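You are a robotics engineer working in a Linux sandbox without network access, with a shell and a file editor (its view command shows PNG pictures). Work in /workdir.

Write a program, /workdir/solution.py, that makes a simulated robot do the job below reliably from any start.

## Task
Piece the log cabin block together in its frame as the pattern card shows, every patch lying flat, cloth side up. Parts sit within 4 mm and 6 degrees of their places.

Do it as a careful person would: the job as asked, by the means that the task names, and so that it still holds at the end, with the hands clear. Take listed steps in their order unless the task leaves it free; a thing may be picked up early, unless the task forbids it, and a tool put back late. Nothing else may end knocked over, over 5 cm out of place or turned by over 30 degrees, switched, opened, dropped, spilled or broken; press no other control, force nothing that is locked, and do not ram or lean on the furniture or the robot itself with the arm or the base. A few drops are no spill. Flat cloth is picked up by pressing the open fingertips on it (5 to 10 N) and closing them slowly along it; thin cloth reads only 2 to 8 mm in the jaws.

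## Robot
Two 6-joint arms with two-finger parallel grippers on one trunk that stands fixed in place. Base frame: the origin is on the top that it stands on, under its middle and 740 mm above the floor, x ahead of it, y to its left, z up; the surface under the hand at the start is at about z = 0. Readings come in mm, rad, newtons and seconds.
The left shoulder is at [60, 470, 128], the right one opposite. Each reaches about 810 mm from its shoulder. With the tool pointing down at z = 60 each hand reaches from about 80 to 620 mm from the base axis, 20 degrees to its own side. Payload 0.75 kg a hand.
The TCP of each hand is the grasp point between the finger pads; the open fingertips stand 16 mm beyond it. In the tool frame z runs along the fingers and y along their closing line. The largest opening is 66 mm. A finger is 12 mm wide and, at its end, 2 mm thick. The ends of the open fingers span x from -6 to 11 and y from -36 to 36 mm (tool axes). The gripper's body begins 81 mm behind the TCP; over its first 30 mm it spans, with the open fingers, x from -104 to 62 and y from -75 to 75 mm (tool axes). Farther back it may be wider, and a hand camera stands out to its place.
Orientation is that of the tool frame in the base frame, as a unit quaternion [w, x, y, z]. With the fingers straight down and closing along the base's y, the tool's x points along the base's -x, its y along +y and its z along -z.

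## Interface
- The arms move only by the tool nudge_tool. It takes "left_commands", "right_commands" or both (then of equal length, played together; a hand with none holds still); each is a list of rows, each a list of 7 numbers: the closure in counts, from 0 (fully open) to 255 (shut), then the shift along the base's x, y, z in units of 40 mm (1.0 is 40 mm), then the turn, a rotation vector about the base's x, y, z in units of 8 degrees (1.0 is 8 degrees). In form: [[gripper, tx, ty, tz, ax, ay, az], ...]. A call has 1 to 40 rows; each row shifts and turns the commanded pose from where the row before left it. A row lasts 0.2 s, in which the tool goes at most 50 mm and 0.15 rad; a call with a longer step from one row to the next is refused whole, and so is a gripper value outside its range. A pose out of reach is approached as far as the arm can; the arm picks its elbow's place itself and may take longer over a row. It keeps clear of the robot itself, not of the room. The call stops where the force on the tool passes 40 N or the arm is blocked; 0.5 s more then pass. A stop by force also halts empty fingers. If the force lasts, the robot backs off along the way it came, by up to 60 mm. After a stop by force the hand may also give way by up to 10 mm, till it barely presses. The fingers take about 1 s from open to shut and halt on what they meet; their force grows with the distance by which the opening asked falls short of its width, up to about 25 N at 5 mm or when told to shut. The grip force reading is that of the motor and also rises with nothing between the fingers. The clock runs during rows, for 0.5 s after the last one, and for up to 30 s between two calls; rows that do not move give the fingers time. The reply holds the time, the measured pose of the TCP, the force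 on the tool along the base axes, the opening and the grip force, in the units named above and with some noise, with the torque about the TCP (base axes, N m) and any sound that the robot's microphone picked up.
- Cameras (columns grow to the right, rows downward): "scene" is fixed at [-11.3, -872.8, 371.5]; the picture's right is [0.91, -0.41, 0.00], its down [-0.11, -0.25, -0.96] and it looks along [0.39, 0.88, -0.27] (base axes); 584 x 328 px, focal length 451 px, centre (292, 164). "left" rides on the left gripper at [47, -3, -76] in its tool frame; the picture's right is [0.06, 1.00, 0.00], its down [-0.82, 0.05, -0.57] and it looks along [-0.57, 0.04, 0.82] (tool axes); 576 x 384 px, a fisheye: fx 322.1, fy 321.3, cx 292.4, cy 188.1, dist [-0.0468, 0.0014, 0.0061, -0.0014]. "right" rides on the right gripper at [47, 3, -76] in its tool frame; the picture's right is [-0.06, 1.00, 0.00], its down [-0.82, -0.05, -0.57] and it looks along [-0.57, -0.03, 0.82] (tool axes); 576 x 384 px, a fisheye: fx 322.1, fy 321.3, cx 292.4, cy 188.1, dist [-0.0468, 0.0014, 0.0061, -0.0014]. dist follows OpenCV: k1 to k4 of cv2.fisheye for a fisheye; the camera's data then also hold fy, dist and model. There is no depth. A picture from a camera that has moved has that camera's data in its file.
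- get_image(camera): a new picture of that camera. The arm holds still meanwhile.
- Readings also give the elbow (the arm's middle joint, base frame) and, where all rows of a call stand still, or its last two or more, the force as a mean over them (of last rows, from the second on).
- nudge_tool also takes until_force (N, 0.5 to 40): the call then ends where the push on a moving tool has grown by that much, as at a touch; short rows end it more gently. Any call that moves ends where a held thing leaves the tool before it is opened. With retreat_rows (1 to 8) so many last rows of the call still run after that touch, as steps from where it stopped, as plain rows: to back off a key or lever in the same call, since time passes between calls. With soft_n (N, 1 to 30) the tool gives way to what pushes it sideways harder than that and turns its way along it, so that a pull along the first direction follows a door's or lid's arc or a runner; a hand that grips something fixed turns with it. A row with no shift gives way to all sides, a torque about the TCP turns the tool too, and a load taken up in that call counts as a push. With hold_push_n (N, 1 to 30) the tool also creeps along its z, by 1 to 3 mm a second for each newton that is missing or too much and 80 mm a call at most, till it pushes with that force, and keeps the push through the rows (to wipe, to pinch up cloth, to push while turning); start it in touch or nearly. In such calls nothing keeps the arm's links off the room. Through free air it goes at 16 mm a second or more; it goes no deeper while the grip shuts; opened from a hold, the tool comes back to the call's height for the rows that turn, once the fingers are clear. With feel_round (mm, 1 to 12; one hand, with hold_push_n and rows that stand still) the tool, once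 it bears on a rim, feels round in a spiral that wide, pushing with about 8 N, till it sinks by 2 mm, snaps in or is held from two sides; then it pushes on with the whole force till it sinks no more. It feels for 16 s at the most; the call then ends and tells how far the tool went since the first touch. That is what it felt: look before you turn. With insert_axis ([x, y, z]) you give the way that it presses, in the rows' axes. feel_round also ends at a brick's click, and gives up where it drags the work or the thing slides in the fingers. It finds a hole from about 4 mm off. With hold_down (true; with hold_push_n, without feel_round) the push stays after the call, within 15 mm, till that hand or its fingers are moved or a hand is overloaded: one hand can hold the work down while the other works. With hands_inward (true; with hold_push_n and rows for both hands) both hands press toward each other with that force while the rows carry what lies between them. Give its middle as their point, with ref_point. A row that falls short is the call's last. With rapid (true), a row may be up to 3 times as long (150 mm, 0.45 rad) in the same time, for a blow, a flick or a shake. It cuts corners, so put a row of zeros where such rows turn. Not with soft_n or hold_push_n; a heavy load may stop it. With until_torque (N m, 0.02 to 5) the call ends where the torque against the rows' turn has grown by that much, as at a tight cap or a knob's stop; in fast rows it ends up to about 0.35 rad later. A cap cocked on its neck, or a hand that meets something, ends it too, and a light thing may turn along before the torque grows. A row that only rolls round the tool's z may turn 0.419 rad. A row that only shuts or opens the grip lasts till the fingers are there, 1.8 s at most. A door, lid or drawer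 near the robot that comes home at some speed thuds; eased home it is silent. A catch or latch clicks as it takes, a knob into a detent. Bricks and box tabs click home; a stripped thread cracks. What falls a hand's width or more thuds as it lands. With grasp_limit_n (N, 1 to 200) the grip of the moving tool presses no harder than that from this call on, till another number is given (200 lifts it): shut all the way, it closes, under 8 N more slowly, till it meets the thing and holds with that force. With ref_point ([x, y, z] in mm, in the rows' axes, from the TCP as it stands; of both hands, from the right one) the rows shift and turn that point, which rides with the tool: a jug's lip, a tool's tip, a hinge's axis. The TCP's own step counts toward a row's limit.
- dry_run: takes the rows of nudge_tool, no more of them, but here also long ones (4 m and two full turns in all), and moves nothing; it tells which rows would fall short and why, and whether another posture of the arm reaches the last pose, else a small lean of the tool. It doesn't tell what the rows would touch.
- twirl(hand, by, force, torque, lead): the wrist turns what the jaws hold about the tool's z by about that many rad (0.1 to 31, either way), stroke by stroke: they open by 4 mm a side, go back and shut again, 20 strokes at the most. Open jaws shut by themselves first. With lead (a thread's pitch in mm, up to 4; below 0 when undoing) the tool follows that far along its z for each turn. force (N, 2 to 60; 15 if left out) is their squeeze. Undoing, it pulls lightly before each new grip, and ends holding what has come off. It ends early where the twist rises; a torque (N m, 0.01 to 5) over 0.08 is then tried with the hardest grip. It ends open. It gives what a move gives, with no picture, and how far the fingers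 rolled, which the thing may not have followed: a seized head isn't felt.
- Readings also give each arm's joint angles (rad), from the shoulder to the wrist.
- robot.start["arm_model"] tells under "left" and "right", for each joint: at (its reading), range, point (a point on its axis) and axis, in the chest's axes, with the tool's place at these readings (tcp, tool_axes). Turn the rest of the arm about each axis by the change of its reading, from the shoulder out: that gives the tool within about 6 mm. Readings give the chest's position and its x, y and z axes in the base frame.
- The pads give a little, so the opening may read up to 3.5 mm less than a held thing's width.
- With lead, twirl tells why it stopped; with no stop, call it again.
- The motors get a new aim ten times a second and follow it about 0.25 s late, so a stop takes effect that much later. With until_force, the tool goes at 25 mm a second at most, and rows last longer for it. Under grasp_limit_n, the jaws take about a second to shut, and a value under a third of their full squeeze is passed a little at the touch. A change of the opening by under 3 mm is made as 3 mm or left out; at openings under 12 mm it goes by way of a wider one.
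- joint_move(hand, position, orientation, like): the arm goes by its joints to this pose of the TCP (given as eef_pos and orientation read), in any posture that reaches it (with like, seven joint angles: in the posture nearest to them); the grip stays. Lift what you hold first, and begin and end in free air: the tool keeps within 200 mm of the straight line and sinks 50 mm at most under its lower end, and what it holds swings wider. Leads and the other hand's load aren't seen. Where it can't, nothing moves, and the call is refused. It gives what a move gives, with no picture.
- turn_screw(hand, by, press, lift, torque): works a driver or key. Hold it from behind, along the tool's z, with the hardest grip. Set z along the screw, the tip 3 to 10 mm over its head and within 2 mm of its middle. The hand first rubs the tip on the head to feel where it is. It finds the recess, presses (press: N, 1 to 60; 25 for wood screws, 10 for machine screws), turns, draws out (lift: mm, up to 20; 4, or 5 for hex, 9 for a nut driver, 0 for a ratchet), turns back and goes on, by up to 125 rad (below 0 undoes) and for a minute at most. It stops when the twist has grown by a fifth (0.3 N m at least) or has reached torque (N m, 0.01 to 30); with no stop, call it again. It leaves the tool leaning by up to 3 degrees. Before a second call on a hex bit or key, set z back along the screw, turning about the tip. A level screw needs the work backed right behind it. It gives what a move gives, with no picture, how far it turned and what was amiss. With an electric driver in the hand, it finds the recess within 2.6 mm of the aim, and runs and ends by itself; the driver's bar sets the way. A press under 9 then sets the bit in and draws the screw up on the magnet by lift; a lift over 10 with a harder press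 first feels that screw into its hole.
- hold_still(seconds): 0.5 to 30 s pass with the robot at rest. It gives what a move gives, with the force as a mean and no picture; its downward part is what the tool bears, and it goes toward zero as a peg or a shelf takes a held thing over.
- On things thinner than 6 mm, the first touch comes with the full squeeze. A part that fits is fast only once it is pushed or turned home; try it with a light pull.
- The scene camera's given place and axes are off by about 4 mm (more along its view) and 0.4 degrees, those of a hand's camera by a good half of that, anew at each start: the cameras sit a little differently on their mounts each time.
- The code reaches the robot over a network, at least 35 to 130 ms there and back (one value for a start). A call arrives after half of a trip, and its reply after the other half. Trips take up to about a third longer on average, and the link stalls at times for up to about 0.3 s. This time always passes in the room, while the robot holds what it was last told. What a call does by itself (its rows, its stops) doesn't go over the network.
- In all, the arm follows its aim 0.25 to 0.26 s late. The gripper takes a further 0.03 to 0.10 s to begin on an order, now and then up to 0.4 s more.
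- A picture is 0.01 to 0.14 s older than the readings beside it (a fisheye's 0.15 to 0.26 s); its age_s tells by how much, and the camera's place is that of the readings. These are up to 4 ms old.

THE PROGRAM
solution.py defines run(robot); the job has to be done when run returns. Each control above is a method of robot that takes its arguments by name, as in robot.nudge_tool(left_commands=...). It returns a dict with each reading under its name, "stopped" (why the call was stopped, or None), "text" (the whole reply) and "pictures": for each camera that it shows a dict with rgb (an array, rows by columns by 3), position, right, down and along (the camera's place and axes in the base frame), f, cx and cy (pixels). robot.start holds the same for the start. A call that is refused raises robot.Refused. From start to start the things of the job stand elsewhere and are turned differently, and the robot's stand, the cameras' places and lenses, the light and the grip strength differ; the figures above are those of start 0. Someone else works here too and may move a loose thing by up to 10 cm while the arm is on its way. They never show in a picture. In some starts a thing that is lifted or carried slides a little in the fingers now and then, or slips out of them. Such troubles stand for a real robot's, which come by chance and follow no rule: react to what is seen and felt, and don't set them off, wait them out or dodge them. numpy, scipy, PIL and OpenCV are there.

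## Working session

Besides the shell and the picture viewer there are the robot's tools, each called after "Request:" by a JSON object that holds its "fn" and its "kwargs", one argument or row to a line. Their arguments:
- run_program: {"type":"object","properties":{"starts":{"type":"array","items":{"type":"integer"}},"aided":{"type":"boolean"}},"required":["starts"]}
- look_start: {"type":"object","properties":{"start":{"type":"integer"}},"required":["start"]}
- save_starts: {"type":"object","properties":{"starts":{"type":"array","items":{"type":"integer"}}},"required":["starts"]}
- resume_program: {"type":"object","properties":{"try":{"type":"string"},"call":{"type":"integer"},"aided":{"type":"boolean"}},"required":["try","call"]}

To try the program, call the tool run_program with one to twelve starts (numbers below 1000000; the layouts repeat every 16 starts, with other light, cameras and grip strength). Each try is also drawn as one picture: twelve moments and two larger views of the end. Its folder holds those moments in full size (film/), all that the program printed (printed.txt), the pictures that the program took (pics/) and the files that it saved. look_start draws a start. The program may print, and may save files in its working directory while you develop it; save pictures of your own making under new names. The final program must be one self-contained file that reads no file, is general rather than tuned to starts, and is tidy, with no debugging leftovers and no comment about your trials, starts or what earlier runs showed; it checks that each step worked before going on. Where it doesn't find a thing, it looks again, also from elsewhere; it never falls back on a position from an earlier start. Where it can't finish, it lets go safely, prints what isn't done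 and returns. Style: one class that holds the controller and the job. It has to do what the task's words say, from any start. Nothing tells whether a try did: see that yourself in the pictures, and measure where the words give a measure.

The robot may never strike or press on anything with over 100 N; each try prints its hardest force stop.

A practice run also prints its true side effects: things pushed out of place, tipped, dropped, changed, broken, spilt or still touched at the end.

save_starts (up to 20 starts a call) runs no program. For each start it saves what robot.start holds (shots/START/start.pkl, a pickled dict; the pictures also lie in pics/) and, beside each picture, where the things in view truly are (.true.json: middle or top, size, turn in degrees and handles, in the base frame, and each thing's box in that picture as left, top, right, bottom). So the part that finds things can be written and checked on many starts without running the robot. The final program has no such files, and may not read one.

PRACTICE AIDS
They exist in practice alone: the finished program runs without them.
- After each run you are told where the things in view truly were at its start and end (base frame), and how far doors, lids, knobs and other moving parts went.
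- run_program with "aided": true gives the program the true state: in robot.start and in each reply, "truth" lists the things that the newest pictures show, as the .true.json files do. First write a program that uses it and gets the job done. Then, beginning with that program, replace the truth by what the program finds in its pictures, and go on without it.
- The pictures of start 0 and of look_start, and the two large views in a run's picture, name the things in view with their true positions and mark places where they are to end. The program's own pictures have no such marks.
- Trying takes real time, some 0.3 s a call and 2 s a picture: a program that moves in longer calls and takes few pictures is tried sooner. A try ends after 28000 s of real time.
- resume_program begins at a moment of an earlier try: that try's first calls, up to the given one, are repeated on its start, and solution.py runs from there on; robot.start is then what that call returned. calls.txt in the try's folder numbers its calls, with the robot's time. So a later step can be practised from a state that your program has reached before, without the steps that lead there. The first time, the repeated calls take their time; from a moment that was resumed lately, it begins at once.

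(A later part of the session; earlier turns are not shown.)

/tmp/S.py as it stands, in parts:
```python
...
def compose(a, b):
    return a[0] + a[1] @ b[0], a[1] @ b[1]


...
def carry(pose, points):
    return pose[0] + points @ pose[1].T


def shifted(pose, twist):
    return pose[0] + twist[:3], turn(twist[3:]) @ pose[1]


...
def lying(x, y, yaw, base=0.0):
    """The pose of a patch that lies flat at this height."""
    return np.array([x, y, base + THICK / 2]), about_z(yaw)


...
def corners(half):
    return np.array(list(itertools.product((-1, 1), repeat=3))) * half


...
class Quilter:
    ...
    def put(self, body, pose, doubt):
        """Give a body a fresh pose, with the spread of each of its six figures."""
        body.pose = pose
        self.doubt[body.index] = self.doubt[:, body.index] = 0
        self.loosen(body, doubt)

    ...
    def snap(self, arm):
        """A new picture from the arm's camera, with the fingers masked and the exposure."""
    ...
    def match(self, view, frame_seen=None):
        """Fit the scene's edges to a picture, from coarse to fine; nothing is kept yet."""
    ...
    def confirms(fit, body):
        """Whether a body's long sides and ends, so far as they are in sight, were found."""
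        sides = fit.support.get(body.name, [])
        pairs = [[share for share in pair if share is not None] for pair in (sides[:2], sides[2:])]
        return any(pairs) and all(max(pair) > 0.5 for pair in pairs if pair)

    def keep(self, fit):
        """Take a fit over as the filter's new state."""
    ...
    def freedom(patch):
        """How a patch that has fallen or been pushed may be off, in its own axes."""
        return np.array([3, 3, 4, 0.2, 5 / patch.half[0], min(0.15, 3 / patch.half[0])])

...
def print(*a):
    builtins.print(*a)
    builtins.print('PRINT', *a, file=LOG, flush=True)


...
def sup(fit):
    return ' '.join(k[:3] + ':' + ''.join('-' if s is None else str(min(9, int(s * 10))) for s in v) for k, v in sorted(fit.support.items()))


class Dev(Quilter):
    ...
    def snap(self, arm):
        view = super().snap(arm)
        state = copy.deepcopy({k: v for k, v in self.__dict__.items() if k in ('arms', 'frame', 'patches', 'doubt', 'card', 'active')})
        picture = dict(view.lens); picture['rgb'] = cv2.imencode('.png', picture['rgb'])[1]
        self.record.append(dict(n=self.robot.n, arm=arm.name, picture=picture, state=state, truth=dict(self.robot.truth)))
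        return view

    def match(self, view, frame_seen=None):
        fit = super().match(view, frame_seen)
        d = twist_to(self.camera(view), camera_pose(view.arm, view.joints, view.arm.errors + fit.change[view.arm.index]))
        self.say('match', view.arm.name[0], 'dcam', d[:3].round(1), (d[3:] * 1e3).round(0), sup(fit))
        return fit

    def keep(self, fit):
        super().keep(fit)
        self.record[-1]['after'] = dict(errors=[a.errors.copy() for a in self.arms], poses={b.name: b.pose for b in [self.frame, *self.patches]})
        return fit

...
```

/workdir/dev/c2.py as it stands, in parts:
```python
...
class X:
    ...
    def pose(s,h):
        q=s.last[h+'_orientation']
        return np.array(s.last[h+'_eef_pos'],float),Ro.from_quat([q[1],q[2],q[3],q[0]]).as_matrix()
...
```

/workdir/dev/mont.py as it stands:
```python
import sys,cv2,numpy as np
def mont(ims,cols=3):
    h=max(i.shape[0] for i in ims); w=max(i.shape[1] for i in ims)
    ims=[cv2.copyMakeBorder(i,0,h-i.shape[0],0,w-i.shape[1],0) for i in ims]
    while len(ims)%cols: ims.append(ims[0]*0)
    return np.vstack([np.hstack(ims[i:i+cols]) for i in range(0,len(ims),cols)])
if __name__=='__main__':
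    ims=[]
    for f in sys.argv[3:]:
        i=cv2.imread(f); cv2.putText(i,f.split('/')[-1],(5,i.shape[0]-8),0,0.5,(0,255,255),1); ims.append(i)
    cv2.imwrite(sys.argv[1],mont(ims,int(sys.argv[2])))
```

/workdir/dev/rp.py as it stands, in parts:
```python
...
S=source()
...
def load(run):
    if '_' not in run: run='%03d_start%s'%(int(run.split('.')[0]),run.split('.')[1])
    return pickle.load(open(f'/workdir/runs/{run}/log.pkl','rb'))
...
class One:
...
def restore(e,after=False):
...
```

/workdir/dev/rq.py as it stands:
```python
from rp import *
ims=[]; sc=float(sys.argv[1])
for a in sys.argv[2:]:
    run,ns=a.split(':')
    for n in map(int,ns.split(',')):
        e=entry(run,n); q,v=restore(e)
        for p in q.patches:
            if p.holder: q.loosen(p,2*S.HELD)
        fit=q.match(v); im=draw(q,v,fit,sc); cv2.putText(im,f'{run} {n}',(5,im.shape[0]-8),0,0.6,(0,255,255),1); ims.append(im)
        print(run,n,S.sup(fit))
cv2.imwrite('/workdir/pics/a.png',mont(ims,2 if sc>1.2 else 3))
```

```bash
cd /workdir; for s in 4 7; do grep 'MEASURED\|====\|DRAG\|END' runs/010_start$s/say.txt | cut -c1-170; done
```

```text
[116 #46] ==== black left cost 0.0 final True lean 0 [ 4.   0.  16.7] 46 [273.   7.  17.] 0.2s
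[157 #74] MEASURED black est [272.2   7.   17.1] yaw -89.7 tilt 0.0 off [-0.9  0.4] | true [275.0, 4.0, 17.0] -90.0 tilt 0 err [-2.8  3.   0.1]
[157 #74] ==== brown left cost 0.0 final True lean 0 [ 4.   0.  16.7] 46 [371.  91.  17.] 0.4s
[206 #104] MEASURED brown est [371.8  92.3  17.1] yaw 0.2 tilt 0.1 off [0.8 1.4] | true [374.0, 89.0, 17.0] -180.0 tilt 0 err [-2.2  3.3  0.1]
[206 #104] ==== beige left cost 1.4 final True lean -15 [ 7.93  0.   15.65] 46 [441.  -7.  17.] 0.3s
[248 #123] MEASURED beige est [176.    6.8   9. ] yaw -90.0 tilt 0.0 | true [179.0, 5.0, 9.0] 90.0 tilt 0 err [-3.   1.8 -0. ]
[248 #123] ==== beige right cost 0.8 final True lean -10 [ 6.67  0.   16.11] 46 [441.  -7.  17.] 0.5s
[296 #152] MEASURED beige est [441.1  -7.2  16.9] yaw -89.9 tilt 0.0 off [-0.4 -0.3] | true [444.0, -10.0, 17.0] -90.0 tilt 0 err [-2.9  2.8 -0.1]
[296 #152] DRAG beige [441.09  -7.19  25.9 ] [1.62 0.17]
[314 #164] MEASURED beige est [441.3  -6.9  17. ] yaw -89.7 tilt 0.0 off [-0.2 -0.1] | true [444.0, -10.0, 17.0] -90.0 tilt 0 err [-2.7  3.1  0. ]
[314 #164] ==== orange right cost 0.0 final True lean 0 [ 4.   0.  16.7] 46 [358. -77.  17.] 0.3s
[351 #189] MEASURED orange est [356.5 -79.   17. ] yaw 0.2 tilt 0.0 off [-1.3 -1.9] | true [360.0, -81.0, 17.0] 0.0 tilt 0 err [-3.5  2.  -0. ]
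[351 #189] ==== purple left cost 0.0 final True lean 0 [ 4.   0.  16.7] 46 [301.   7.  17.] 0.2s
[397 #218] MEASURED purple est [300.4   4.2  17.1] yaw -89.9 tilt 0.0 off [-1.1 -2.5] | true [303.0, 2.0, 17.0] -90.0 tilt 0 err [-2.6  2.2  0.1]
[397 #218] ==== blue left cost 0.0 final True lean 0 [ 4.   0.  16.7] 46 [371.  63.  17.] 0.2s
[432 #243] MEASURED blue est [371.3  63.6  17. ] yaw -0.1 tilt 0.0 off [0.  0.6] | true [374.0, 61.0, 17.0] 180.0 tilt 0 err [-2.7  2.6 -0. ]
[432 #243] DRAG blue [371.3   63.63  25.99] [0.07 1.25]
[452 #255] MEASURED blue est [371.3  64.7  17. ] yaw -0.0 tilt 0.1 off [0.  1.7] | true [375.0, 61.0, 17.0] 180.0 tilt 0 err [-3.7  3.7 -0. ]
[452 #255] ==== white right cost 0.4 final True lean -5 [ 5.35  0.   16.47] 46 [414.  -7.  17.] 0.2s
[492 #281] MEASURED white est [415.   -7.2  17. ] yaw -89.5 tilt 0.0 off [ 1.4 -0.5] | true [418.0, -10.0, 17.0] -90.0 tilt 0 err [-3.   2.8  0. ]
[492 #281] ==== pink left cost 1.7 final True lean -15 [ 7.93  0.   15.65] 46 [358. -49.  17.] 0.2s
[534 #308] MEASURED pink est [358.1 -50.6  17. ] yaw 179.3 tilt 0.0 off [ 0.3 -1.6] | true [361.0, -53.0, 17.0] -1.0 tilt 0 err [-2.9  2.4  0. ]
[534 #308] ==== teal right cost 0.0 final True lean 0 [ 4.   0.  16.7] 46 [330.   7.  17.] 0.3s
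[574 #335] MEASURED teal est [327.2   6.6  17.1] yaw 90.6 tilt 0.0 off [-2.4 -0.2] | true [330.0, 4.0, 17.0] 90.0 tilt 0 err [-2.8  2.6  0.1]
[574 #335] ==== green right cost 1.0 final True lean -10 [ 6.67  0.   16.11] 46 [371.  35.  17.] 0.1s
[625 #359] MEASURED green est [370.1  35.   17. ] yaw -178.5 tilt 0.0 off [-1.3 -0.1] | true [373.0, 33.0, 17.0] -179.0 tilt 0 err [-2.9  2.   0. ]
[625 #359] DRAG green [370.14  34.98  26.01] [0.69 0.79]
[641 #370] MEASURED green est [371.6  35.   17. ] yaw -179.2 tilt 0.0 off [ 0.1 -0. ] | true [374.0, 32.0, 17.0] -179.0 tilt 0 err [-2.4  3.   0. ]
[641 #370] DRAG green [371.57  35.03  26.01] [-0.75  0.88]
[662 #382] MEASURED green est [370.   37.   17.1] yaw -178.7 tilt 0.0 off [-1.5  1.9] | true [373.0, 33.0, 17.0] -179.0 tilt 0 err [-3.   4.   0.1]
[662 #382] ==== yellow left cost 1.0 final True lean -10 [ 6.67  0.   16.11] 46 [386.  -7.  17.] 0.1s
[704 #406] MEASURED yellow est [386.9  -6.8  17.1] yaw 90.5 tilt 0.0 off [1.2 0.1] | true [390.0, -10.0, 17.0] 90.0 tilt 0 err [-3.1  3.2  0.1]
[704 #406] ==== cream right cost 0.0 final True lean 0 [ 4.   0.  16.7] 46 [358. -21.  17.] 0.1s
[740 #429] MEASURED cream est [357.3 -23.2  17.1] yaw 89.4 tilt 0.0 off [-0.4 -2.2] | true [360.0, -26.0, 17.0] -91.0 tilt 0 err [-2.7  2.8  0.1]
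[740 #429] ==== red left cost 0.1 final True lean 0 [ 4.   0.  16.7] 46 [358.   7.  17.] 0.1s
[783 #457] MEASURED red est [357.9   7.   17.1] yaw 179.1 tilt 0.0 off [ 0.3 -0. ] | true [361.0, 4.0, 17.0] -92.0 tilt 0 err [-3.1  3.   0.1]
[794 #461] DRAG green [367.51  35.81  26.01] [ 3.37 -0.43]
[828 #477] MEASURED green unknown {'name': 'green patch strip', 'centre': [375.0, 31.0, 17.0], 'size': [55.0, 27.0, 18.0], 'yaw': -179.0, 'tilt': 0, 'foot_top_z': [8.0, 2
[850 #485] MEASURED green est [372.3  34.9  22.2] yaw 0.9 tilt 21.6 off [ 0.9 -0.3] | true [375.0, 31.0, 17.0] -179.0 tilt 0 err [-2.7  3.9  5.2]
[850 #485] ==== green no plan
[850 #485] DRAG green [372.19  31.58  30.58] [-1.38  1.12]
[872 #498] MEASURED green est [372.5  34.6  18.3] yaw 0.5 tilt 7.2 off [ 1.1 -0.6] | true [375.0, 31.0, 17.0] -179.0 tilt 0 err [-2.5  3.6  1.3]
[872 #498] DRAG green [371.95  33.58  27.21] [-2.25 -0.65]
[896 #512] MEASURED green est [371.2  33.3  15.6] yaw 1.0 tilt 15.0 off [-0.2 -1.9] | true [375.0, 31.0, 17.0] -179.0 tilt 0 err [-3.8  2.3 -1.4]
[896 #512] ==== green no plan
[896 #512] DRAG green [371.69  35.59  24.31] [-0.32  1.96]
[918 #527] MEASURED green est [374.3  34.6  15.4] yaw 0.5 tilt 6.7 off [ 3.  -0.6] | true [375.0, 32.0, 17.0] -179.0 tilt 0 err [-0.7  2.6 -1.6]
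[918 #527] DRAG green [373.71  33.8   24.39] [-4.41 -0.72]
[942 #541] MEASURED green est [373.   34.4  16.7] yaw 0.5 tilt 7.5 off [ 1.6 -0.8] | true [374.0, 32.0, 17.0] -179.0 tilt 0 err [-1.   2.4 -0.3]
[942 #541] ==== green no plan
[942 #541] DRAG green [371.86  34.69  25.67] [-3.54  1.04]
[959 #552] MEASURED green est [373.8  35.1  17.1] yaw 0.7 tilt 0.0 off [ 2.4 -0.2] | true [373.0, 32.0, 17.0] -179.0 tilt 0 err [0.8 3.1 0.1]
[971 #557] END red est [357.5   5.3  17.2] yaw -179.0 tilt 0.2 off [-0.  -1.9] | true [361.0, 3.0, 17.0] -90.0 tilt 0 err [-3.5  2.3  0.2]
[971 #557] END cream est [357.  -22.8  17. ] yaw 89.4 tilt 0.2 off [-0.6 -2. ] | true [360.0, -26.0, 17.0] -91.0 tilt 0 err [-3.   3.2 -0. ]
[971 #557] END yellow est [386.5  -7.4  16.9] yaw 90.5 tilt 0.5 off [ 0.9 -0.6] | true [390.0, -10.0, 17.0] 90.0 tilt 0 err [-3.5  2.6 -0.1]
[971 #557] END green est [373.9  35.3  17. ] yaw 0.8 tilt 0.0 off [2.5 0. ] | true [373.0, 32.0, 17.0] -179.0 tilt 0 err [0.9 3.3 0. ]
[971 #557] END teal est [327.3   7.1  17.2] yaw 89.8 tilt 0.5 off [-2.2  0. ] | true [330.0, 4.0, 17.0] 90.0 tilt 0 err [-2.7  3.1  0.2]
[971 #557] END pink est [357.5 -50.8  16.9] yaw -179.9 tilt 0.5 off [-0.3 -2. ] | true [361.0, -54.0, 17.0] 0.0 tilt 0 err [-3.5  3.2 -0.1]
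[971 #557] END white est [414.9  -6.6  16.9] yaw -89.2 tilt 0.7 off [1.4 0. ] | true [418.0, -10.0, 17.0] -90.0 tilt 0 err [-3.1  3.4 -0.1]
[971 #557] END blue est [371.1  64.   17.2] yaw -0.2 tilt 0.4 off [-0.1  0.8] | true [375.0, 61.0, 17.0] 180.0 tilt 0 err [-3.9  3.   0.2]
[971 #557] END purple est [299.8   5.2  17.4] yaw -89.7 tilt 0.3 off [-1.7 -1.8] | true [303.0, 3.0, 17.0] -90.0 tilt 0 err [-3.2  2.2  0.4]
[971 #557] END orange est [356.2 -77.8  17. ] yaw -0.3 tilt 0.4 off [-1.6 -0.9] | true [360.0, -81.0, 17.0] 0.0 tilt 0 err [-3.8  3.2  0. ]
[971 #557] END beige est [442.4  -6.1  17. ] yaw -89.8 tilt 1.2 off [0.8 0.4] | true [446.0, -9.0, 17.0] -90.0 tilt 0 err [-3.6  2.9 -0. ]
[971 #557] END brown est [370.3  90.1  17. ] yaw 0.1 tilt 0.5 off [-0.8 -1.1] | true [374.0, 89.0, 17.0] -180.0 tilt 0 err [-3.7  1.1 -0. ]
[971 #557] END black est [271.3   9.2  16.9] yaw -89.7 tilt 3.8 off [-2.1  2.4] | true [276.0, 4.0, 17.0] -90.0 tilt 0 err [-4.7  5.2 -0.1]
[112 #45] ==== black left cost 0.0 final True lean 0 [ 4.   0.  16.7] 46 [280.  -1.  17.] 0.2s
[146 #68] MEASURED black est [279.1  -0.3  17.2] yaw -90.7 tilt 0.1 off [-1.1  0.8] | true [275.0, 5.0, 17.0] -90.0 tilt 0 err [ 4.1 -5.3  0.2]
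[146 #68] ==== brown right cost 3.0 final False lean 0 [ 4.   0.  16.7] 46 [164.  18.   9.] 1.1s
[174 #84] MEASURED brown est [165.3  17.3  10.3] yaw 90.2 tilt 0.3 | true [161.0, 22.0, 9.0] -89.0 tilt 0 err [ 4.3 -4.7  1.3]
[174 #85] MEASURED brown est [165.2  17.3  10.5] yaw 90.2 tilt 0.3 | true [161.0, 22.0, 9.0] -89.0 tilt 0 err [ 4.2 -4.7  1.5]
[174 #86] MEASURED brown est [165.1  17.3  10.8] yaw 90.1 tilt 0.3 | true [161.0, 22.0, 9.0] -89.0 tilt 0 err [ 4.1 -4.7  1.8]
[174 #87] MEASURED brown est [165.1  17.4  10.9] yaw 90.1 tilt 0.4 | true [161.0, 22.0, 9.0] -89.0 tilt 0 err [ 4.1 -4.6  1.9]
[174 #88] MEASURED brown est [165.1  17.6  10.8] yaw 90.1 tilt 0.6 | true [161.0, 22.0, 9.0] -89.0 tilt 0 err [ 4.1 -4.4  1.8]
[174 #89] MEASURED brown est [165.   17.9  10.7] yaw 90.1 tilt 0.5 | true [161.0, 22.0, 9.0] -89.0 tilt 0 err [ 4.  -4.1  1.7]
[174 #90] MEASURED brown est [165.   18.   10.6] yaw 90.1 tilt 0.5 | true [161.0, 22.0, 9.0] -89.0 tilt 0 err [ 4.  -4.   1.6]
[174 #91] MEASURED brown est [165.1  18.2  10.6] yaw 90.1 tilt 0.7 | true [161.0, 22.0, 9.0] -89.0 tilt 0 err [ 4.1 -3.8  1.6]
[174 #92] MEASURED brown est [165.2  18.3  10.9] yaw 90.1 tilt 0.8 | true [161.0, 22.0, 9.0] -89.0 tilt 0 err [ 4.2 -3.7  1.9]
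[174 #93] MEASURED brown est [165.1  18.4  10.8] yaw 90.1 tilt 0.8 | true [161.0, 22.0, 9.0] -89.0 tilt 0 err [ 4.1 -3.6  1.8]
[174 #94] MEASURED brown est [165.3  18.5  10.4] yaw 90.1 tilt 0.8 | true [161.0, 22.0, 9.0] -89.0 tilt 0 err [ 4.3 -3.5  1.4]
[174 #95] MEASURED brown est [165.3  18.5  10.5] yaw 90.1 tilt 0.8 | true [161.0, 22.0, 9.0] -89.0 tilt 0 err [ 4.3 -3.5  1.5]
[174 #96] MEASURED brown est [165.3  18.6  10.4] yaw 90.0 tilt 0.6 | true [161.0, 22.0, 9.0] -89.0 tilt 0 err [ 4.3 -3.4  1.4]
[174 #97] MEASURED brown est [165.3  18.5  10.5] yaw 90.1 tilt 0.8 | true [161.0, 22.0, 9.0] -89.0 tilt 0 err [ 4.3 -3.5  1.5]
[174 #98] MEASURED brown est [165.2  18.5  10.6] yaw 90.1 tilt 0.7 | true [161.0, 22.0, 9.0] -89.0 tilt 0 err [ 4.2 -3.5  1.6]
[174 #99] MEASURED brown est [165.2  18.5  10.6] yaw 90.1 tilt 0.6 | true [161.0, 22.0, 9.0] -89.0 tilt 0 err [ 4.2 -3.5  1.6]
[174 #99] ==== beige left cost 1.7 final True lean -15 [ 7.93  0.   15.65] 46 [448. -17.  17.] 0.2s
[228 #126] MEASURED beige est [449.1 -14.9  17. ] yaw 89.2 tilt 0.1 off [1.  2.2] | true [445.0, -7.0, 17.0] 90.0 tilt 0 err [ 4.1 -7.9  0. ]
[228 #126] ==== orange right cost 0.0 final True lean 0 [ 4.   0.  16.7] 46 [363. -86.  17.] 0.2s
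[269 #151] MEASURED orange est [363.5 -87.6  17.1] yaw -0.5 tilt 0.0 off [ 0.1 -1.5] | true [361.0, -81.0, 17.0] 0.0 tilt 0 err [ 2.5 -6.6  0.1]
[269 #151] ==== purple left cost 0.0 final True lean 0 [ 4.   0.  16.7] 46 [308.  -2.  17.] 0.2s
[311 #176] MEASURED purple est [306.7  -2.   17.1] yaw -90.7 tilt 0.0 off [-1.6 -0.4] | true [303.0, 4.0, 17.0] -90.0 tilt 0 err [ 3.7 -6.   0.1]
[311 #176] ==== blue left cost 1.5 final True lean -15 [ 7.93  0.   15.65] 46 [379.  54.  17.] 0.1s
[336 #187] MEASURED blue est [551.  199.8   9. ] yaw 9.5 tilt 0.0 | true [544.0, 208.0, 9.0] 10.0 tilt 0 err [ 7.  -8.2  0. ]
[336 #187] ==== blue left cost 0.1 final True lean 0 [ 4.   0.  16.7] 46 [379.  54.  17.] 0.2s
[377 #213] MEASURED blue est [379.1  56.5  17.1] yaw -0.5 tilt 0.0 off [0.2 2.5] | true [374.0, 63.0, 17.0] -180.0 tilt 0 err [ 5.1 -6.5  0.1]
[377 #213] ==== white right cost 0.3 final True lean -5 [ 5.35  0.   16.47] 46 [420. -16.  17.] 0.2s
[426 #245] MEASURED white est [421.5 -15.9  17.1] yaw -90.4 tilt 0.0 off [1.2 0.5] | true [418.0, -8.0, 17.0] -90.0 tilt 0 err [ 3.5 -7.9  0.1]
[426 #245] ==== pink left cost 1.9 final True lean -15 [ 7.93  0.   15.65] 46 [364. -58.  17.] 0.2s
[470 #273] MEASURED pink est [364.5 -59.6  17.1] yaw 179.6 tilt 0.0 off [ 0.6 -1.7] | true [361.0, -53.0, 17.0] -180.0 tilt 0 err [ 3.5 -6.6  0.1]
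[470 #273] ==== teal right cost 0.0 final True lean 0 [ 4.   0.  16.7] 46 [336.  -2.  17.] 0.2s
[522 #303] MEASURED teal est [335.1  -0.8  17.1] yaw 89.6 tilt 0.0 off [-1.3  0.8] | true [331.0, 5.0, 17.0] -90.0 tilt 0 err [ 4.1 -5.8  0.1]
[522 #303] DRAG blue [378.88  57.73  26.13] [-0.79 -1.76]
[544 #315] MEASURED blue est [379.1  56.7  17.1] yaw -1.1 tilt 0.0 off [0.2 2.8] | true [375.0, 63.0, 17.0] 180.0 tilt 0 err [ 4.1 -6.3  0.1]
[544 #315] ==== green right cost 0.8 final True lean -10 [ 6.67  0.   16.11] 46 [379.  26.  17.] 0.2s
[596 #343] MEASURED green est [377.4  27.5  17.1] yaw 178.6 tilt 0.0 off [-1.2  1.6] | true [373.0, 34.0, 17.0] 179.0 tilt 0 err [ 4.4 -6.5  0.1]
[596 #343] ==== yellow left cost 0.5 final True lean -5 [ 5.35  0.   16.47] 46 [392. -16.  17.] 0.2s
[634 #364] MEASURED yellow est [394.1 -15.9  17.1] yaw 89.4 tilt 0.0 off [1.9 0.3] | true [391.0, -9.0, 17.0] 90.0 tilt 0 err [ 3.1 -6.9  0.1]
[634 #364] ==== cream right cost 0.0 final True lean 0 [ 4.   0.  16.7] 46 [364. -30.  17.] 0.1s
[687 #391] MEASURED cream est [360.3 -29.6  15. ] yaw 90.2 tilt 21.3 off [-4.   0.4] | true [361.0, -25.0, 17.0] 90.0 tilt 0 err [-0.7 -4.6 -2. ]
[687 #391] ==== cream no plan
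[687 #391] DRAG cream [363.36 -30.63  23.42] [ 3.16 -1.96]
[722 #407] MEASURED cream unknown {'name': 'cream patch square', 'centre': [361.0, -24.0, 17.0], 'size': [27.0, 27.0, 18.0], 'yaw': 90.0, 'tilt': 0, 'foot_top_z': [8.0, 2
[738 #412] MEASURED cream est [364.1 -30.6  17.2] yaw -1.0 tilt 0.0 off [-0.  -0.7] | true [361.0, -24.0, 17.0] 90.0 tilt 0 err [ 3.1 -6.6  0.2]
[738 #412] ==== red left cost 0.1 final True lean 0 [ 4.   0.  16.7] 46 [364.  -2.  17.] 0.1s
[776 #434] MEASURED red est [364.3  -1.7  17.1] yaw 179.7 tilt 0.0 off [-0.1  0.3] | true [361.0, 5.0, 17.0] 90.0 tilt 0 err [ 3.3 -6.7  0.1]
[792 #439] END red est [364.4  -2.   17.2] yaw 179.6 tilt 0.0 off [-0.1 -0. ] | true [361.0, 5.0, 17.0] 90.0 tilt 0 err [ 3.4 -7.   0.2]
[792 #439] END cream est [364.2 -30.9  17.1] yaw -1.2 tilt 0.0 off [ 0.  -0.9] | true [361.0, -24.0, 17.0] 90.0 tilt 0 err [ 3.2 -6.9  0.1]
[792 #439] END yellow est [394.9 -16.3  17. ] yaw 89.5 tilt 0.3 off [ 2.6 -0.1] | true [391.0, -9.0, 17.0] 90.0 tilt 0 err [ 3.9 -7.3  0. ]
[792 #439] END green est [375.8  25.   17.2] yaw 178.5 tilt 0.1 off [-2.9 -0.9] | true [373.0, 34.0, 17.0] 179.0 tilt 0 err [ 2.8 -9.   0.2]
[792 #439] END teal est [335.6  -1.4  17.2] yaw 90.4 tilt 0.2 off [-0.8  0.3] | true [331.0, 5.0, 17.0] -90.0 tilt 0 err [ 4.6 -6.4  0.2]
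[792 #439] END pink est [364.  -59.7  17.1] yaw 179.5 tilt 0.1 off [ 0.1 -1.7] | true [361.0, -53.0, 17.0] -180.0 tilt 0 err [ 3.  -6.7  0.1]
[792 #439] END white est [421.6 -15.8  17.1] yaw -90.3 tilt 0.4 off [1.3 0.6] | true [418.0, -8.0, 17.0] -90.0 tilt 0 err [ 3.6 -7.8  0.1]
[792 #439] END blue est [379.1  56.3  17.1] yaw -1.4 tilt 0.1 off [0.2 2.4] | true [375.0, 63.0, 17.0] 180.0 tilt 0 err [ 4.1 -6.7  0.1]
[792 #439] END purple est [306.4  -1.9  17.2] yaw -90.6 tilt 0.6 off [-2.  -0.5] | true [303.0, 4.0, 17.0] -90.0 tilt 0 err [ 3.4 -5.9  0.2]
[792 #439] END orange est [363.2 -87.1  17. ] yaw -0.9 tilt 0.6 off [-0.4 -1.2] | true [361.0, -81.0, 17.0] 0.0 tilt 0 err [ 2.2 -6.1 -0. ]
[792 #439] END beige est [449.1 -14.8  17. ] yaw 89.5 tilt 0.8 off [0.8 2. ] | true [446.0, -7.0, 17.0] 90.0 tilt 0 err [ 3.1 -7.8  0. ]
[792 #439] END brown est [165.4  18.6   9.1] yaw 90.1 tilt 1.5 | true [161.0, 22.0, 9.0] -89.0 tilt 0 err [ 4.4 -3.4  0.1]
[792 #439] END black est [279.2  -0.1  17.2] yaw -90.4 tilt 0.8 off [-1.2  1.1] | true [275.0, 5.0, 17.0] -90.0 tilt 0 err [ 4.2 -5.1  0.2]
```

```bash
cd /workdir/dev; python3 rq.py 1.7 10.4:114,461,472 10.7:391
```

```text
10.4 114 bei:87-0 bla:86-- bro:8--- fra:7287
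10.4 461 bei:89-9 bla:858- blu:7889 bro:626- cre:9896 fra:8066 gre:8807 ora:88-9 pin:7898 pur:885- red:8887 tea:7888 whi:8989 yel:8888
10.4 472 bei:887- bla:88-- blu:6788 bro:6--- cre:6397 fra:76-8 gre:2701 pin:7-8- pur:88-- red:8600 tea:4839 whi:7988 yel:8558
10.7 391 bei:8858 bla:8797 blu:8789 bro:8-8- cre:3656 fra:6778 gre:9878 ora:7778 pin:6887 pur:8788 red:-989 tea:7888 whi:8998 yel:8688
```

View /workdir/pics/a.png

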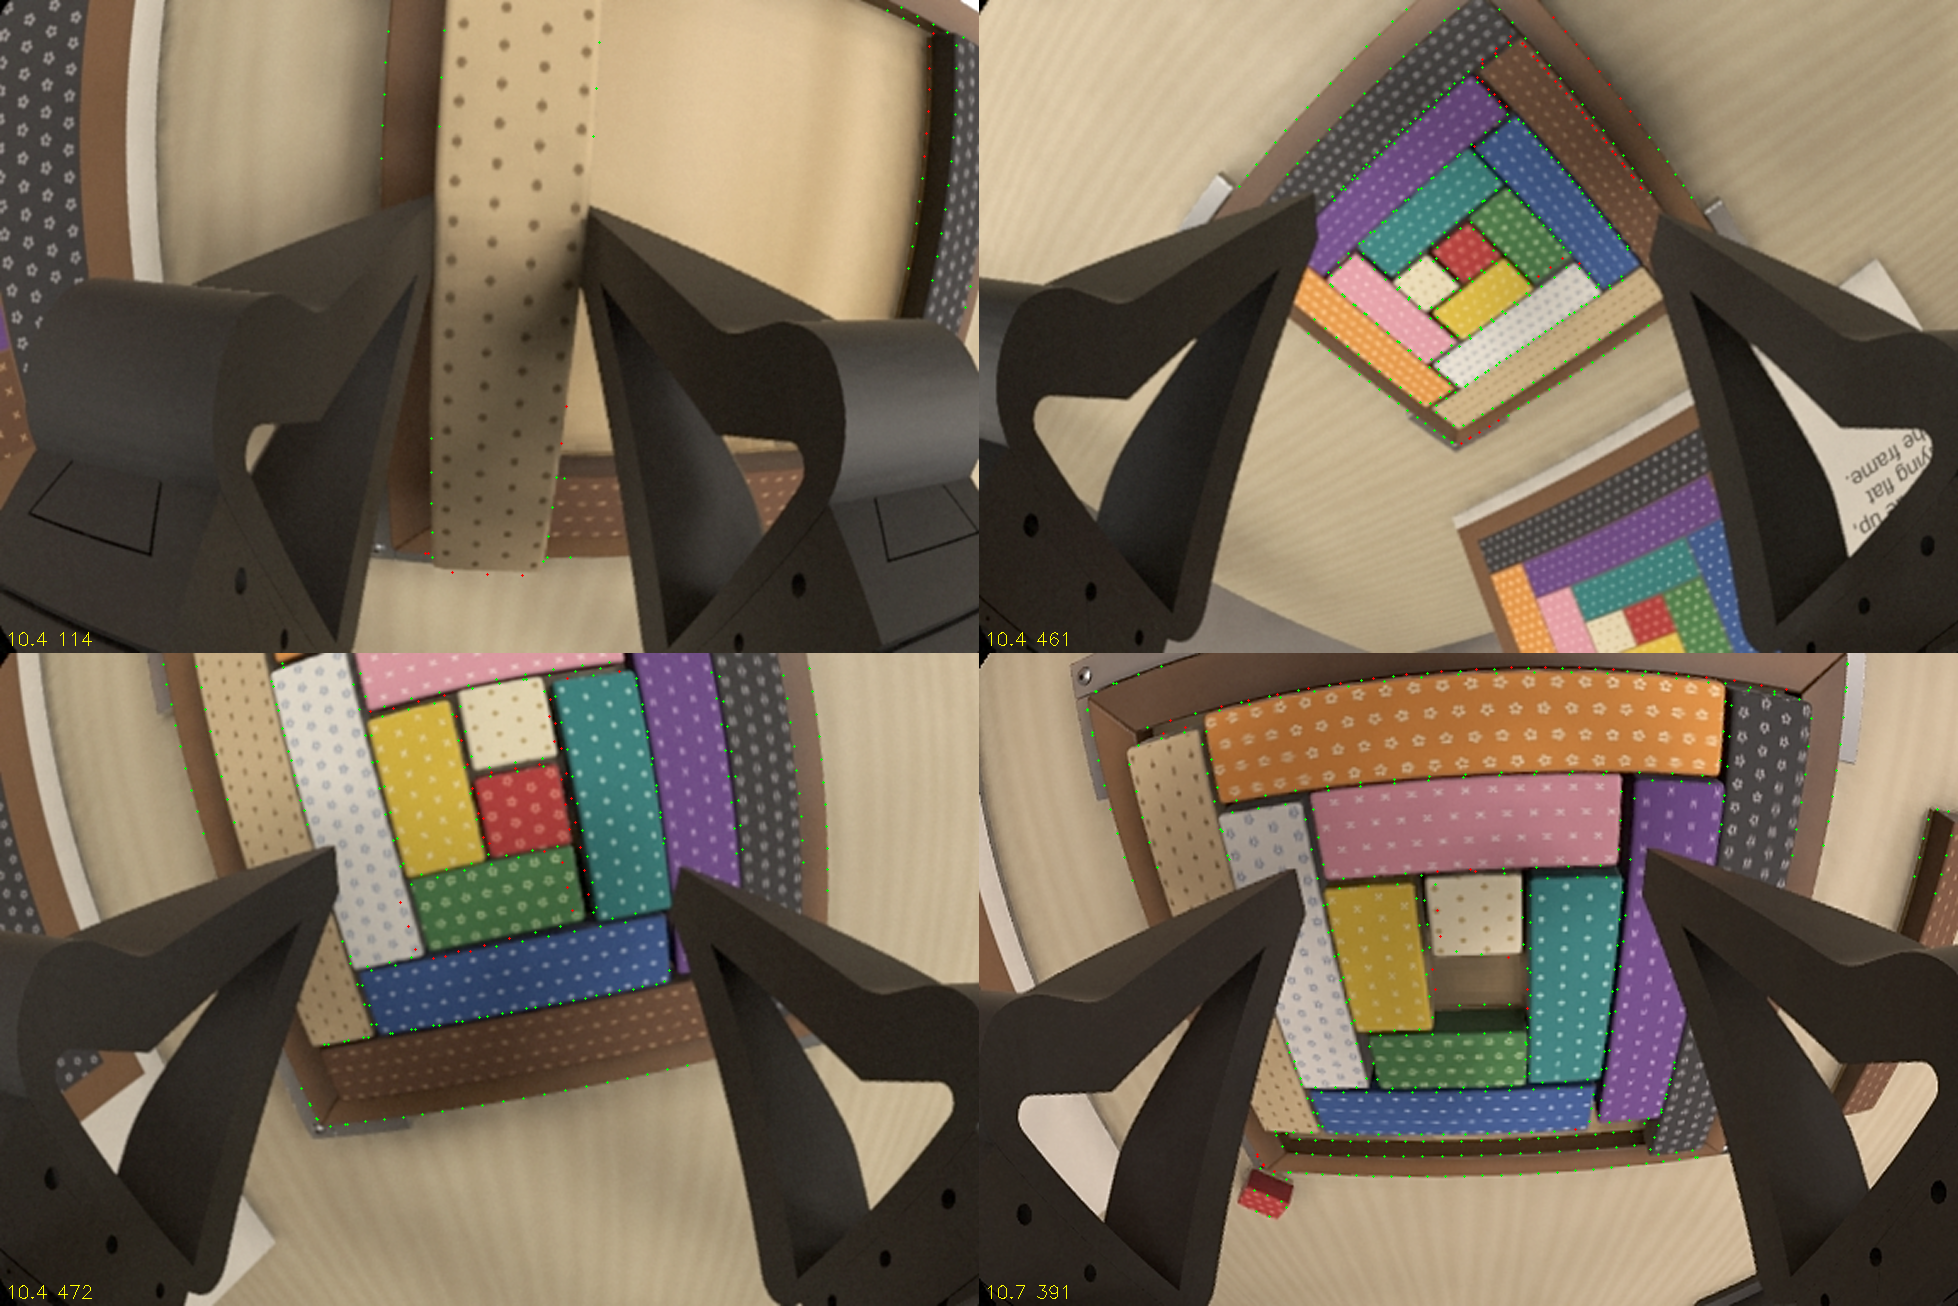

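```bash
cd /workdir/dev; cat > u1.py <<'EOF'
"""build test cases: pairs of consecutive pictures with the block in view; reference = truth + frame offset"""
from rp import *
cases=[]
for run in ['10.4','10.7','10.0']:
    L=load(run)
    for a,b in zip(L,L[1:]):
        if b['n']-a['n']>3 or any(p.holder for e in (a,b) for p in e['state']['patches']): continue
        st=a['state']
        if st['frame'].pose is None or st['card'] is None: continue
        un=[p.name for p in st['patches'] if p.unsure and p.pose is not None and np.hypot(*(p.pose[0]-st['frame'].pose[0])[:2])<100 and a['truth'][p.name]['centre'][2]==17 and a['truth'][p.name]['tilt']==0]
        if un and (not cases or cases[-1][1]['n']!=a['n'] or cases[-1][3]!=run): cases.append((a,b,un[0],run))
    load.cache_clear()
print([(c[3],c[0]['n'],c[2]) for c in cases],len(cases))
pickle.dump(cases,open('/tmp/cases.pkl','wb'))
print(cases[0][0]['truth']['block'])
EOF
python3 u1.py
cat > u2.py <<'EOF'
from rp import *
import time
cases=pickle.load(open('/tmp/cases.pkl','rb')); rng=np.random.default_rng(0)
def ref(q,e,p):
    t=e['truth'][p.name]; f=np.array(e['truth']['block']['centre'],float); f[2]=0
    loc=S.lying(*(np.array(t['centre'])-f)[:2],np.radians(t['yaw']),t['centre'][2]-9)
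    return S.compose(q.frame.pose,loc)
bad=0; E=[]; N=[]; t0=time.time(); unconf=0; n=0
for a,b,name,run in cases:
  for rep in range(2):
    q,v=restore(a)
    for p in q.patches:
        if p.pose is not None and a['truth'][p.name]['centre'][2]==17 and a['truth'][p.name]['tilt']==0:
            q.put(p,S.shifted(ref(q,a,p),np.r_[rng.normal(0,.4,2),0,0,0,0]),0.6*S.RESTING/[1,1,1,1,1,p.cells])
        elif p.pose is not None and p.unsure: p.pose=None
    p=q.P[name]; q.put(p,S.shifted(ref(q,a,p),np.r_[rng.normal(0,1.5,2),0,0,0,rng.normal(0,0.8/p.half[0])]),q.freedom(p))
    f1=q.keep(q.match(v))
    for x,y in zip(q.arms,b['state']['arms']): x.joints,x.opening=y.joints,y.opening
    q.robot=One(b); v2=q.snap([x for x in q.arms if x.name==b['arm']][0]); f2=q.keep(q.match(v2))
    r=ref(q,b,p); d=p.pose[0]-r[0]; dz=np.abs(S.carry(p.pose,S.corners(p.half))[:,2]-S.carry(r,S.corners(p.half))[:,2]).max()
    top=S.carry(p.pose,p.half*[0,0,1])-S.carry(r,p.half*[0,0,1]); ok=q.confirms(f2,p)
    E.append([*top[:2],dz]); n+=1; unconf+=not ok
    N+=[np.hypot(*(o.pose[0]-ref(q,b,o)[0])[:2]) for o in q.patches if o is not p and o.pose is not None and b['truth'][o.name]['centre'][2]==17]
    if np.hypot(*top[:2])>1.6 or dz>3 or not ok:
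        bad+=1
        if len(sys.argv)>1: print(run,a['n'],b['n'],name,top.round(1),'dz %.1f'%dz,ok,[x for x in S.sup(f2).split() if x[:3]==name[:3]])
E=np.array(E); print('n',n,'bad',bad,'unconf',unconf,'rms xy',np.sqrt((E[:,:2]**2).mean(0)).round(2),'dz med/90/max',np.quantile(E[:,2],[.5,.9,1]).round(1),'others med/99/max',np.quantile(N,[.5,.99,1]).round(2),'%.0fs'%(time.time()-t0))
EOF
OMP_NUM_THREADS=1 python3 u2.py v
```

```text
[('10.4', 72, 'black'), ('10.4', 99, 'brown'), ('10.4', 104, 'brown'), ('10.4', 150, 'beige'), ('10.4', 162, 'beige'), ('10.4', 187, 'orange'), ('10.4', 216, 'purple'), ('10.4', 241, 'blue'), ('10.4', 252, 'blue'), ('10.4', 279, 'white'), ('10.4', 306, 'pink'), ('10.4', 333, 'teal'), ('10.4', 356, 'green'), ('10.4', 368, 'green'), ('10.4', 379, 'green'), ('10.4', 404, 'yellow'), ('10.4', 427, 'cream'), ('10.4', 455, 'red'), ('10.4', 470, 'green'), ('10.4', 475, 'green'), ('10.4', 480, 'green'), ('10.4', 485, 'green'), ('10.4', 494, 'green'), ('10.4', 498, 'green'), ('10.4', 507, 'green'), ('10.4', 512, 'green'), ('10.4', 523, 'green'), ('10.4', 527, 'green'), ('10.4', 536, 'green'), ('10.4', 541, 'green'), ('10.4', 550, 'green'), ('10.7', 66, 'black'), ('10.7', 124, 'beige'), ('10.7', 149, 'orange'), ('10.7', 174, 'purple'), ('10.7', 211, 'blue'), ('10.7', 243, 'white'), ('10.7', 271, 'pink'), ('10.7', 298, 'teal'), ('10.7', 303, 'teal'), ('10.7', 313, 'blue'), ('10.7', 340, 'green'), ('10.7', 362, 'yellow'), ('10.7', 384, 'cream'), ('10.7', 389, 'cream'), ('10.7', 400, 'cream'), ('10.7', 405, 'cream'), ('10.7', 410, 'cream'), ('10.7', 432, 'red'), ('10.0', 64, 'black'), ('10.0', 523, 'black'), ('10.0', 528, 'black'), ('10.0', 537, 'black'), ('10.0', 542, 'black'), ('10.0', 551, 'black'), ('10.0', 1266, 'beige'), ('10.0', 1291, 'orange'),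 ('10.0', 1314, 'purple'), ('10.0', 1327, 'purple'), ('10.0', 1339, 'purple'), ('10.0', 1350, 'purple'), ('10.0', 1355, 'purple'), ('10.0', 1380, 'blue'), ('10.0', 1406, 'white'), ('10.0', 1435, 'pink'), ('10.0', 1460, 'teal'), ('10.0', 1486, 'green'), ('10.0', 1513, 'yellow'), ('10.0', 1538, 'cream'), ('10.0', 1543, 'cream'), ('10.0', 1552, 'cream'), ('10.0', 1572, 'red')] 72
{'name': 'block frame', 'centre': [360.0, 4.0, 9.0], 'size': [234.0, 234.0, 18.0], 'yaw': -90.0, 'tilt': 0, 'foot_top_z': [0.0, 18.0]}
10.4 99 101 brown [-0.4  0.4  4.3] dz 8.3 True ['bro:-7-9']
10.4 99 101 brown [0.1 0.3 4.7] dz 8.1 True ['bro:-7-9']
10.4 104 106 brown [-0.  -0.2 -0.7] dz 2.3 False []
10.4 104 106 brown [ 0.1 -0.4 -1. ] dz 3.1 False []
10.4 252 255 blue [-0.2  1.4 -0.6] dz 3.3 True ['blu:-868']
10.4 306 308 pink [ 1.  -0.3  1.5] dz 3.8 True ['pin:8688']
10.4 368 370 green [ 3.7 -0.  -0.2] dz 0.4 True ['gre:8672']
10.4 368 370 green [ 2.6 -0.3 -1. ] dz 4.1 True ['gre:8650']
10.4 379 382 green [0.2 0.6 0.5] dz 3.0 True ['gre:6768']
10.4 379 382 green [0.1 0.5 0.5] dz 3.1 True ['gre:6768']
10.4 455 457 red [ 0.1  3.3 -0.2] dz 0.5 False ['red:7800']
10.4 470 472 green [ 3.9 -0.2 -0.4] dz 2.5 False ['gre:77-1']
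10.4 470 472 green [ 2.9 -0.5 -1.1] dz 2.6 True ['gre:8671']
10.4 475 477 green [-0.3 -2.8 -4.1] dz 6.7 False ['gre:8744']
10.4 475 477 green [-0.2 -2.8 -3.5] dz 7.5 True ['gre:7-45']
10.4 480 482 green [ 0.  -3.1  3.3] dz 12.6 False ['gre:7-30']
10.4 480 482 green [ 1.2 -3.4  3.7] dz 10.5 True ['gre:8-60']
10.4 485 487 green [ 0.4 -3.8  0.7] dz 1.4 True ['gre:6086']
10.4 485 487 green [ 0.4 -3.7  0.5] dz 1.2 True ['gre:6086']
10.4 494 496 green [ 0.5 -0.3  1.6] dz 3.3 True ['gre:7884']
10.4 494 496 green [ 0.5 -0.3  1.6] dz 3.3 True ['gre:7884']
10.4 498 500 green [ 1.   1.1 -0.1] dz 5.9 True ['gre:7870']
10.4 498 500 green [ 0.9  1.2 -0.1] dz 5.8 True ['gre:7870']
10.4 507 510 green [0.4 0.8 1.2] dz 6.3 True ['gre:7684']
10.4 507 510 green [ 1.2  1.3 -0.3] dz 6.7 True ['gre:7774']
10.4 512 514 green [ 2.5 -1.6 -1.9] dz 5.0 True ['gre:6871']
10.4 512 514 green [2.1 0.6 2.6] dz 4.8 True ['gre:7870']
10.4 523 525 green [ 4.5 -0.7  0.4] dz 1.2 False ['gre:87-1']
10.4 523 525 green [ 4.  -0.6  1. ] dz 4.6 True ['gre:7772']
10.4 527 529 green [ 2.8  0.2 -1.8] dz 2.8 True ['gre:8772']
10.4 527 529 green [ 2.9  0.  -1.5] dz 2.3 False ['gre:87-2']
10.4 536 539 green [ 3.5 -0.7 -0.6] dz 1.2 False ['gre:7842']
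10.4 536 539 green [ 1.4 -0.5  2.2] dz 7.9 False ['gre:3453']
10.4 541 543 green [-0.5  0.6  5. ] dz 8.4 True ['gre:7850']
10.4 541 543 green [-0.5  0.5  4.9] dz 8.3 True ['gre:7850']
10.4 550 552 green [ 4.2 -0.2  0. ] dz 0.3 True ['gre:8772']
10.4 550 552 green [ 4.2 -0.2  0.1] dz 0.4 True ['gre:8772']
10.7 66 68 black [-0.1 -1.3  1.3] dz 3.8 True ['bla:888-']
10.7 298 300 teal [0.4 0.6 1.2] dz 4.2 True ['tea:8426']
10.7 298 300 teal [0.5 0.7 1.2] dz 4.4 True ['tea:8426']
10.7 313 315 blue [-0.2 -0.4  0.9] dz 3.1 True ['blu:8787']
10.7 362 364 yellow [ 0.9 -0.6  1.5] dz 3.4 True ['yel:7868']
10.7 400 402 cream [-0.7 -0.8 -4.5] dz 9.2 True ['cre:7364']
10.0 523 526 black [-0.2 -1.6  0.5] dz 2.3 True ['bla:8589']
10.0 523 526 black [-2.9 -1.6 -6.9] dz 16.0 True ['bla:8584']
10.0 537 539 black [ 0.2 -0.9  1.9] dz 4.4 True ['bla:8688']
10.0 537 539 black [ 0.2 -0.9  1.9] dz 4.4 True ['bla:8688']
10.0 542 544 black [-1.8  2.1 -0.4] dz 4.7 True ['bla:84--']
10.0 542 544 black [-1.9  1.2 -0.5] dz 3.7 True ['bla:85--']
10.0 551 553 black [-2.3  3.7 -5. ] dz 6.4 True ['bla:85--']
10.0 551 553 black [-0.2 -0.2  1.3] dz 3.2 True ['bla:88--']
10.0 1314 1316 purple [ 0.1 -1.9  0.6] dz 1.2 True ['pur:8857']
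10.0 1327 1330 purple [-0.1 -2.2  1.1] dz 1.5 True ['pur:6880']
10.0 1327 1330 purple [-0.1 -2.2  1.1] dz 1.5 True ['pur:6880']
10.0 1339 1341 purple [-0.3 -0.8  1.5] dz 3.5 True ['pur:8870']
10.0 1339 1341 purple [-0.2 -0.8  1.5] dz 3.4 True ['pur:8880']
10.0 1350 1352 purple [-0.4 -2.2  2.2] dz 5.1 True ['pur:6687']
10.0 1350 1352 purple [-0.7 -2.3  1.9] dz 3.7 True ['pur:7877']
10.0 1355 1357 purple [-1.4 -1.3 -2.3] dz 3.1 False []
10.0 1355 1357 purple [-1.6 -2.7 -3. ] dz 4.5 False []
10.0 1486 1489 green [ 0.4 -1.3  1. ] dz 3.2 True ['gre:8871']
10.0 1513 1515 yellow [ 0.5 -0.   1.4] dz 3.3 True ['yel:8887']
10.0 1513 1515 yellow [ 0.5 -0.   1.4] dz 3.2 True ['yel:8887']
10.0 1538 1540 cream [ 0.2 -0.7  0.1] dz 0.6 False ['cre:6624']
10.0 1538 1540 cream [ 0.2 -0.7  0.1] dz 0.7 False ['cre:6724']
10.0 1572 1574 red [ 0.7 -0.2 -0. ] dz 3.6 True ['red:0768']
10.0 1572 1574 red [ 0.2 -3.8  1.3] dz 3.0 False ['red:2068']
n 144 bad 67 unconf 15 rms xy [1.23 1.17] dz med/90/max [ 1.8  5.8 16. ] others med/99/max [0.55 1.87 2.95] 41s
```

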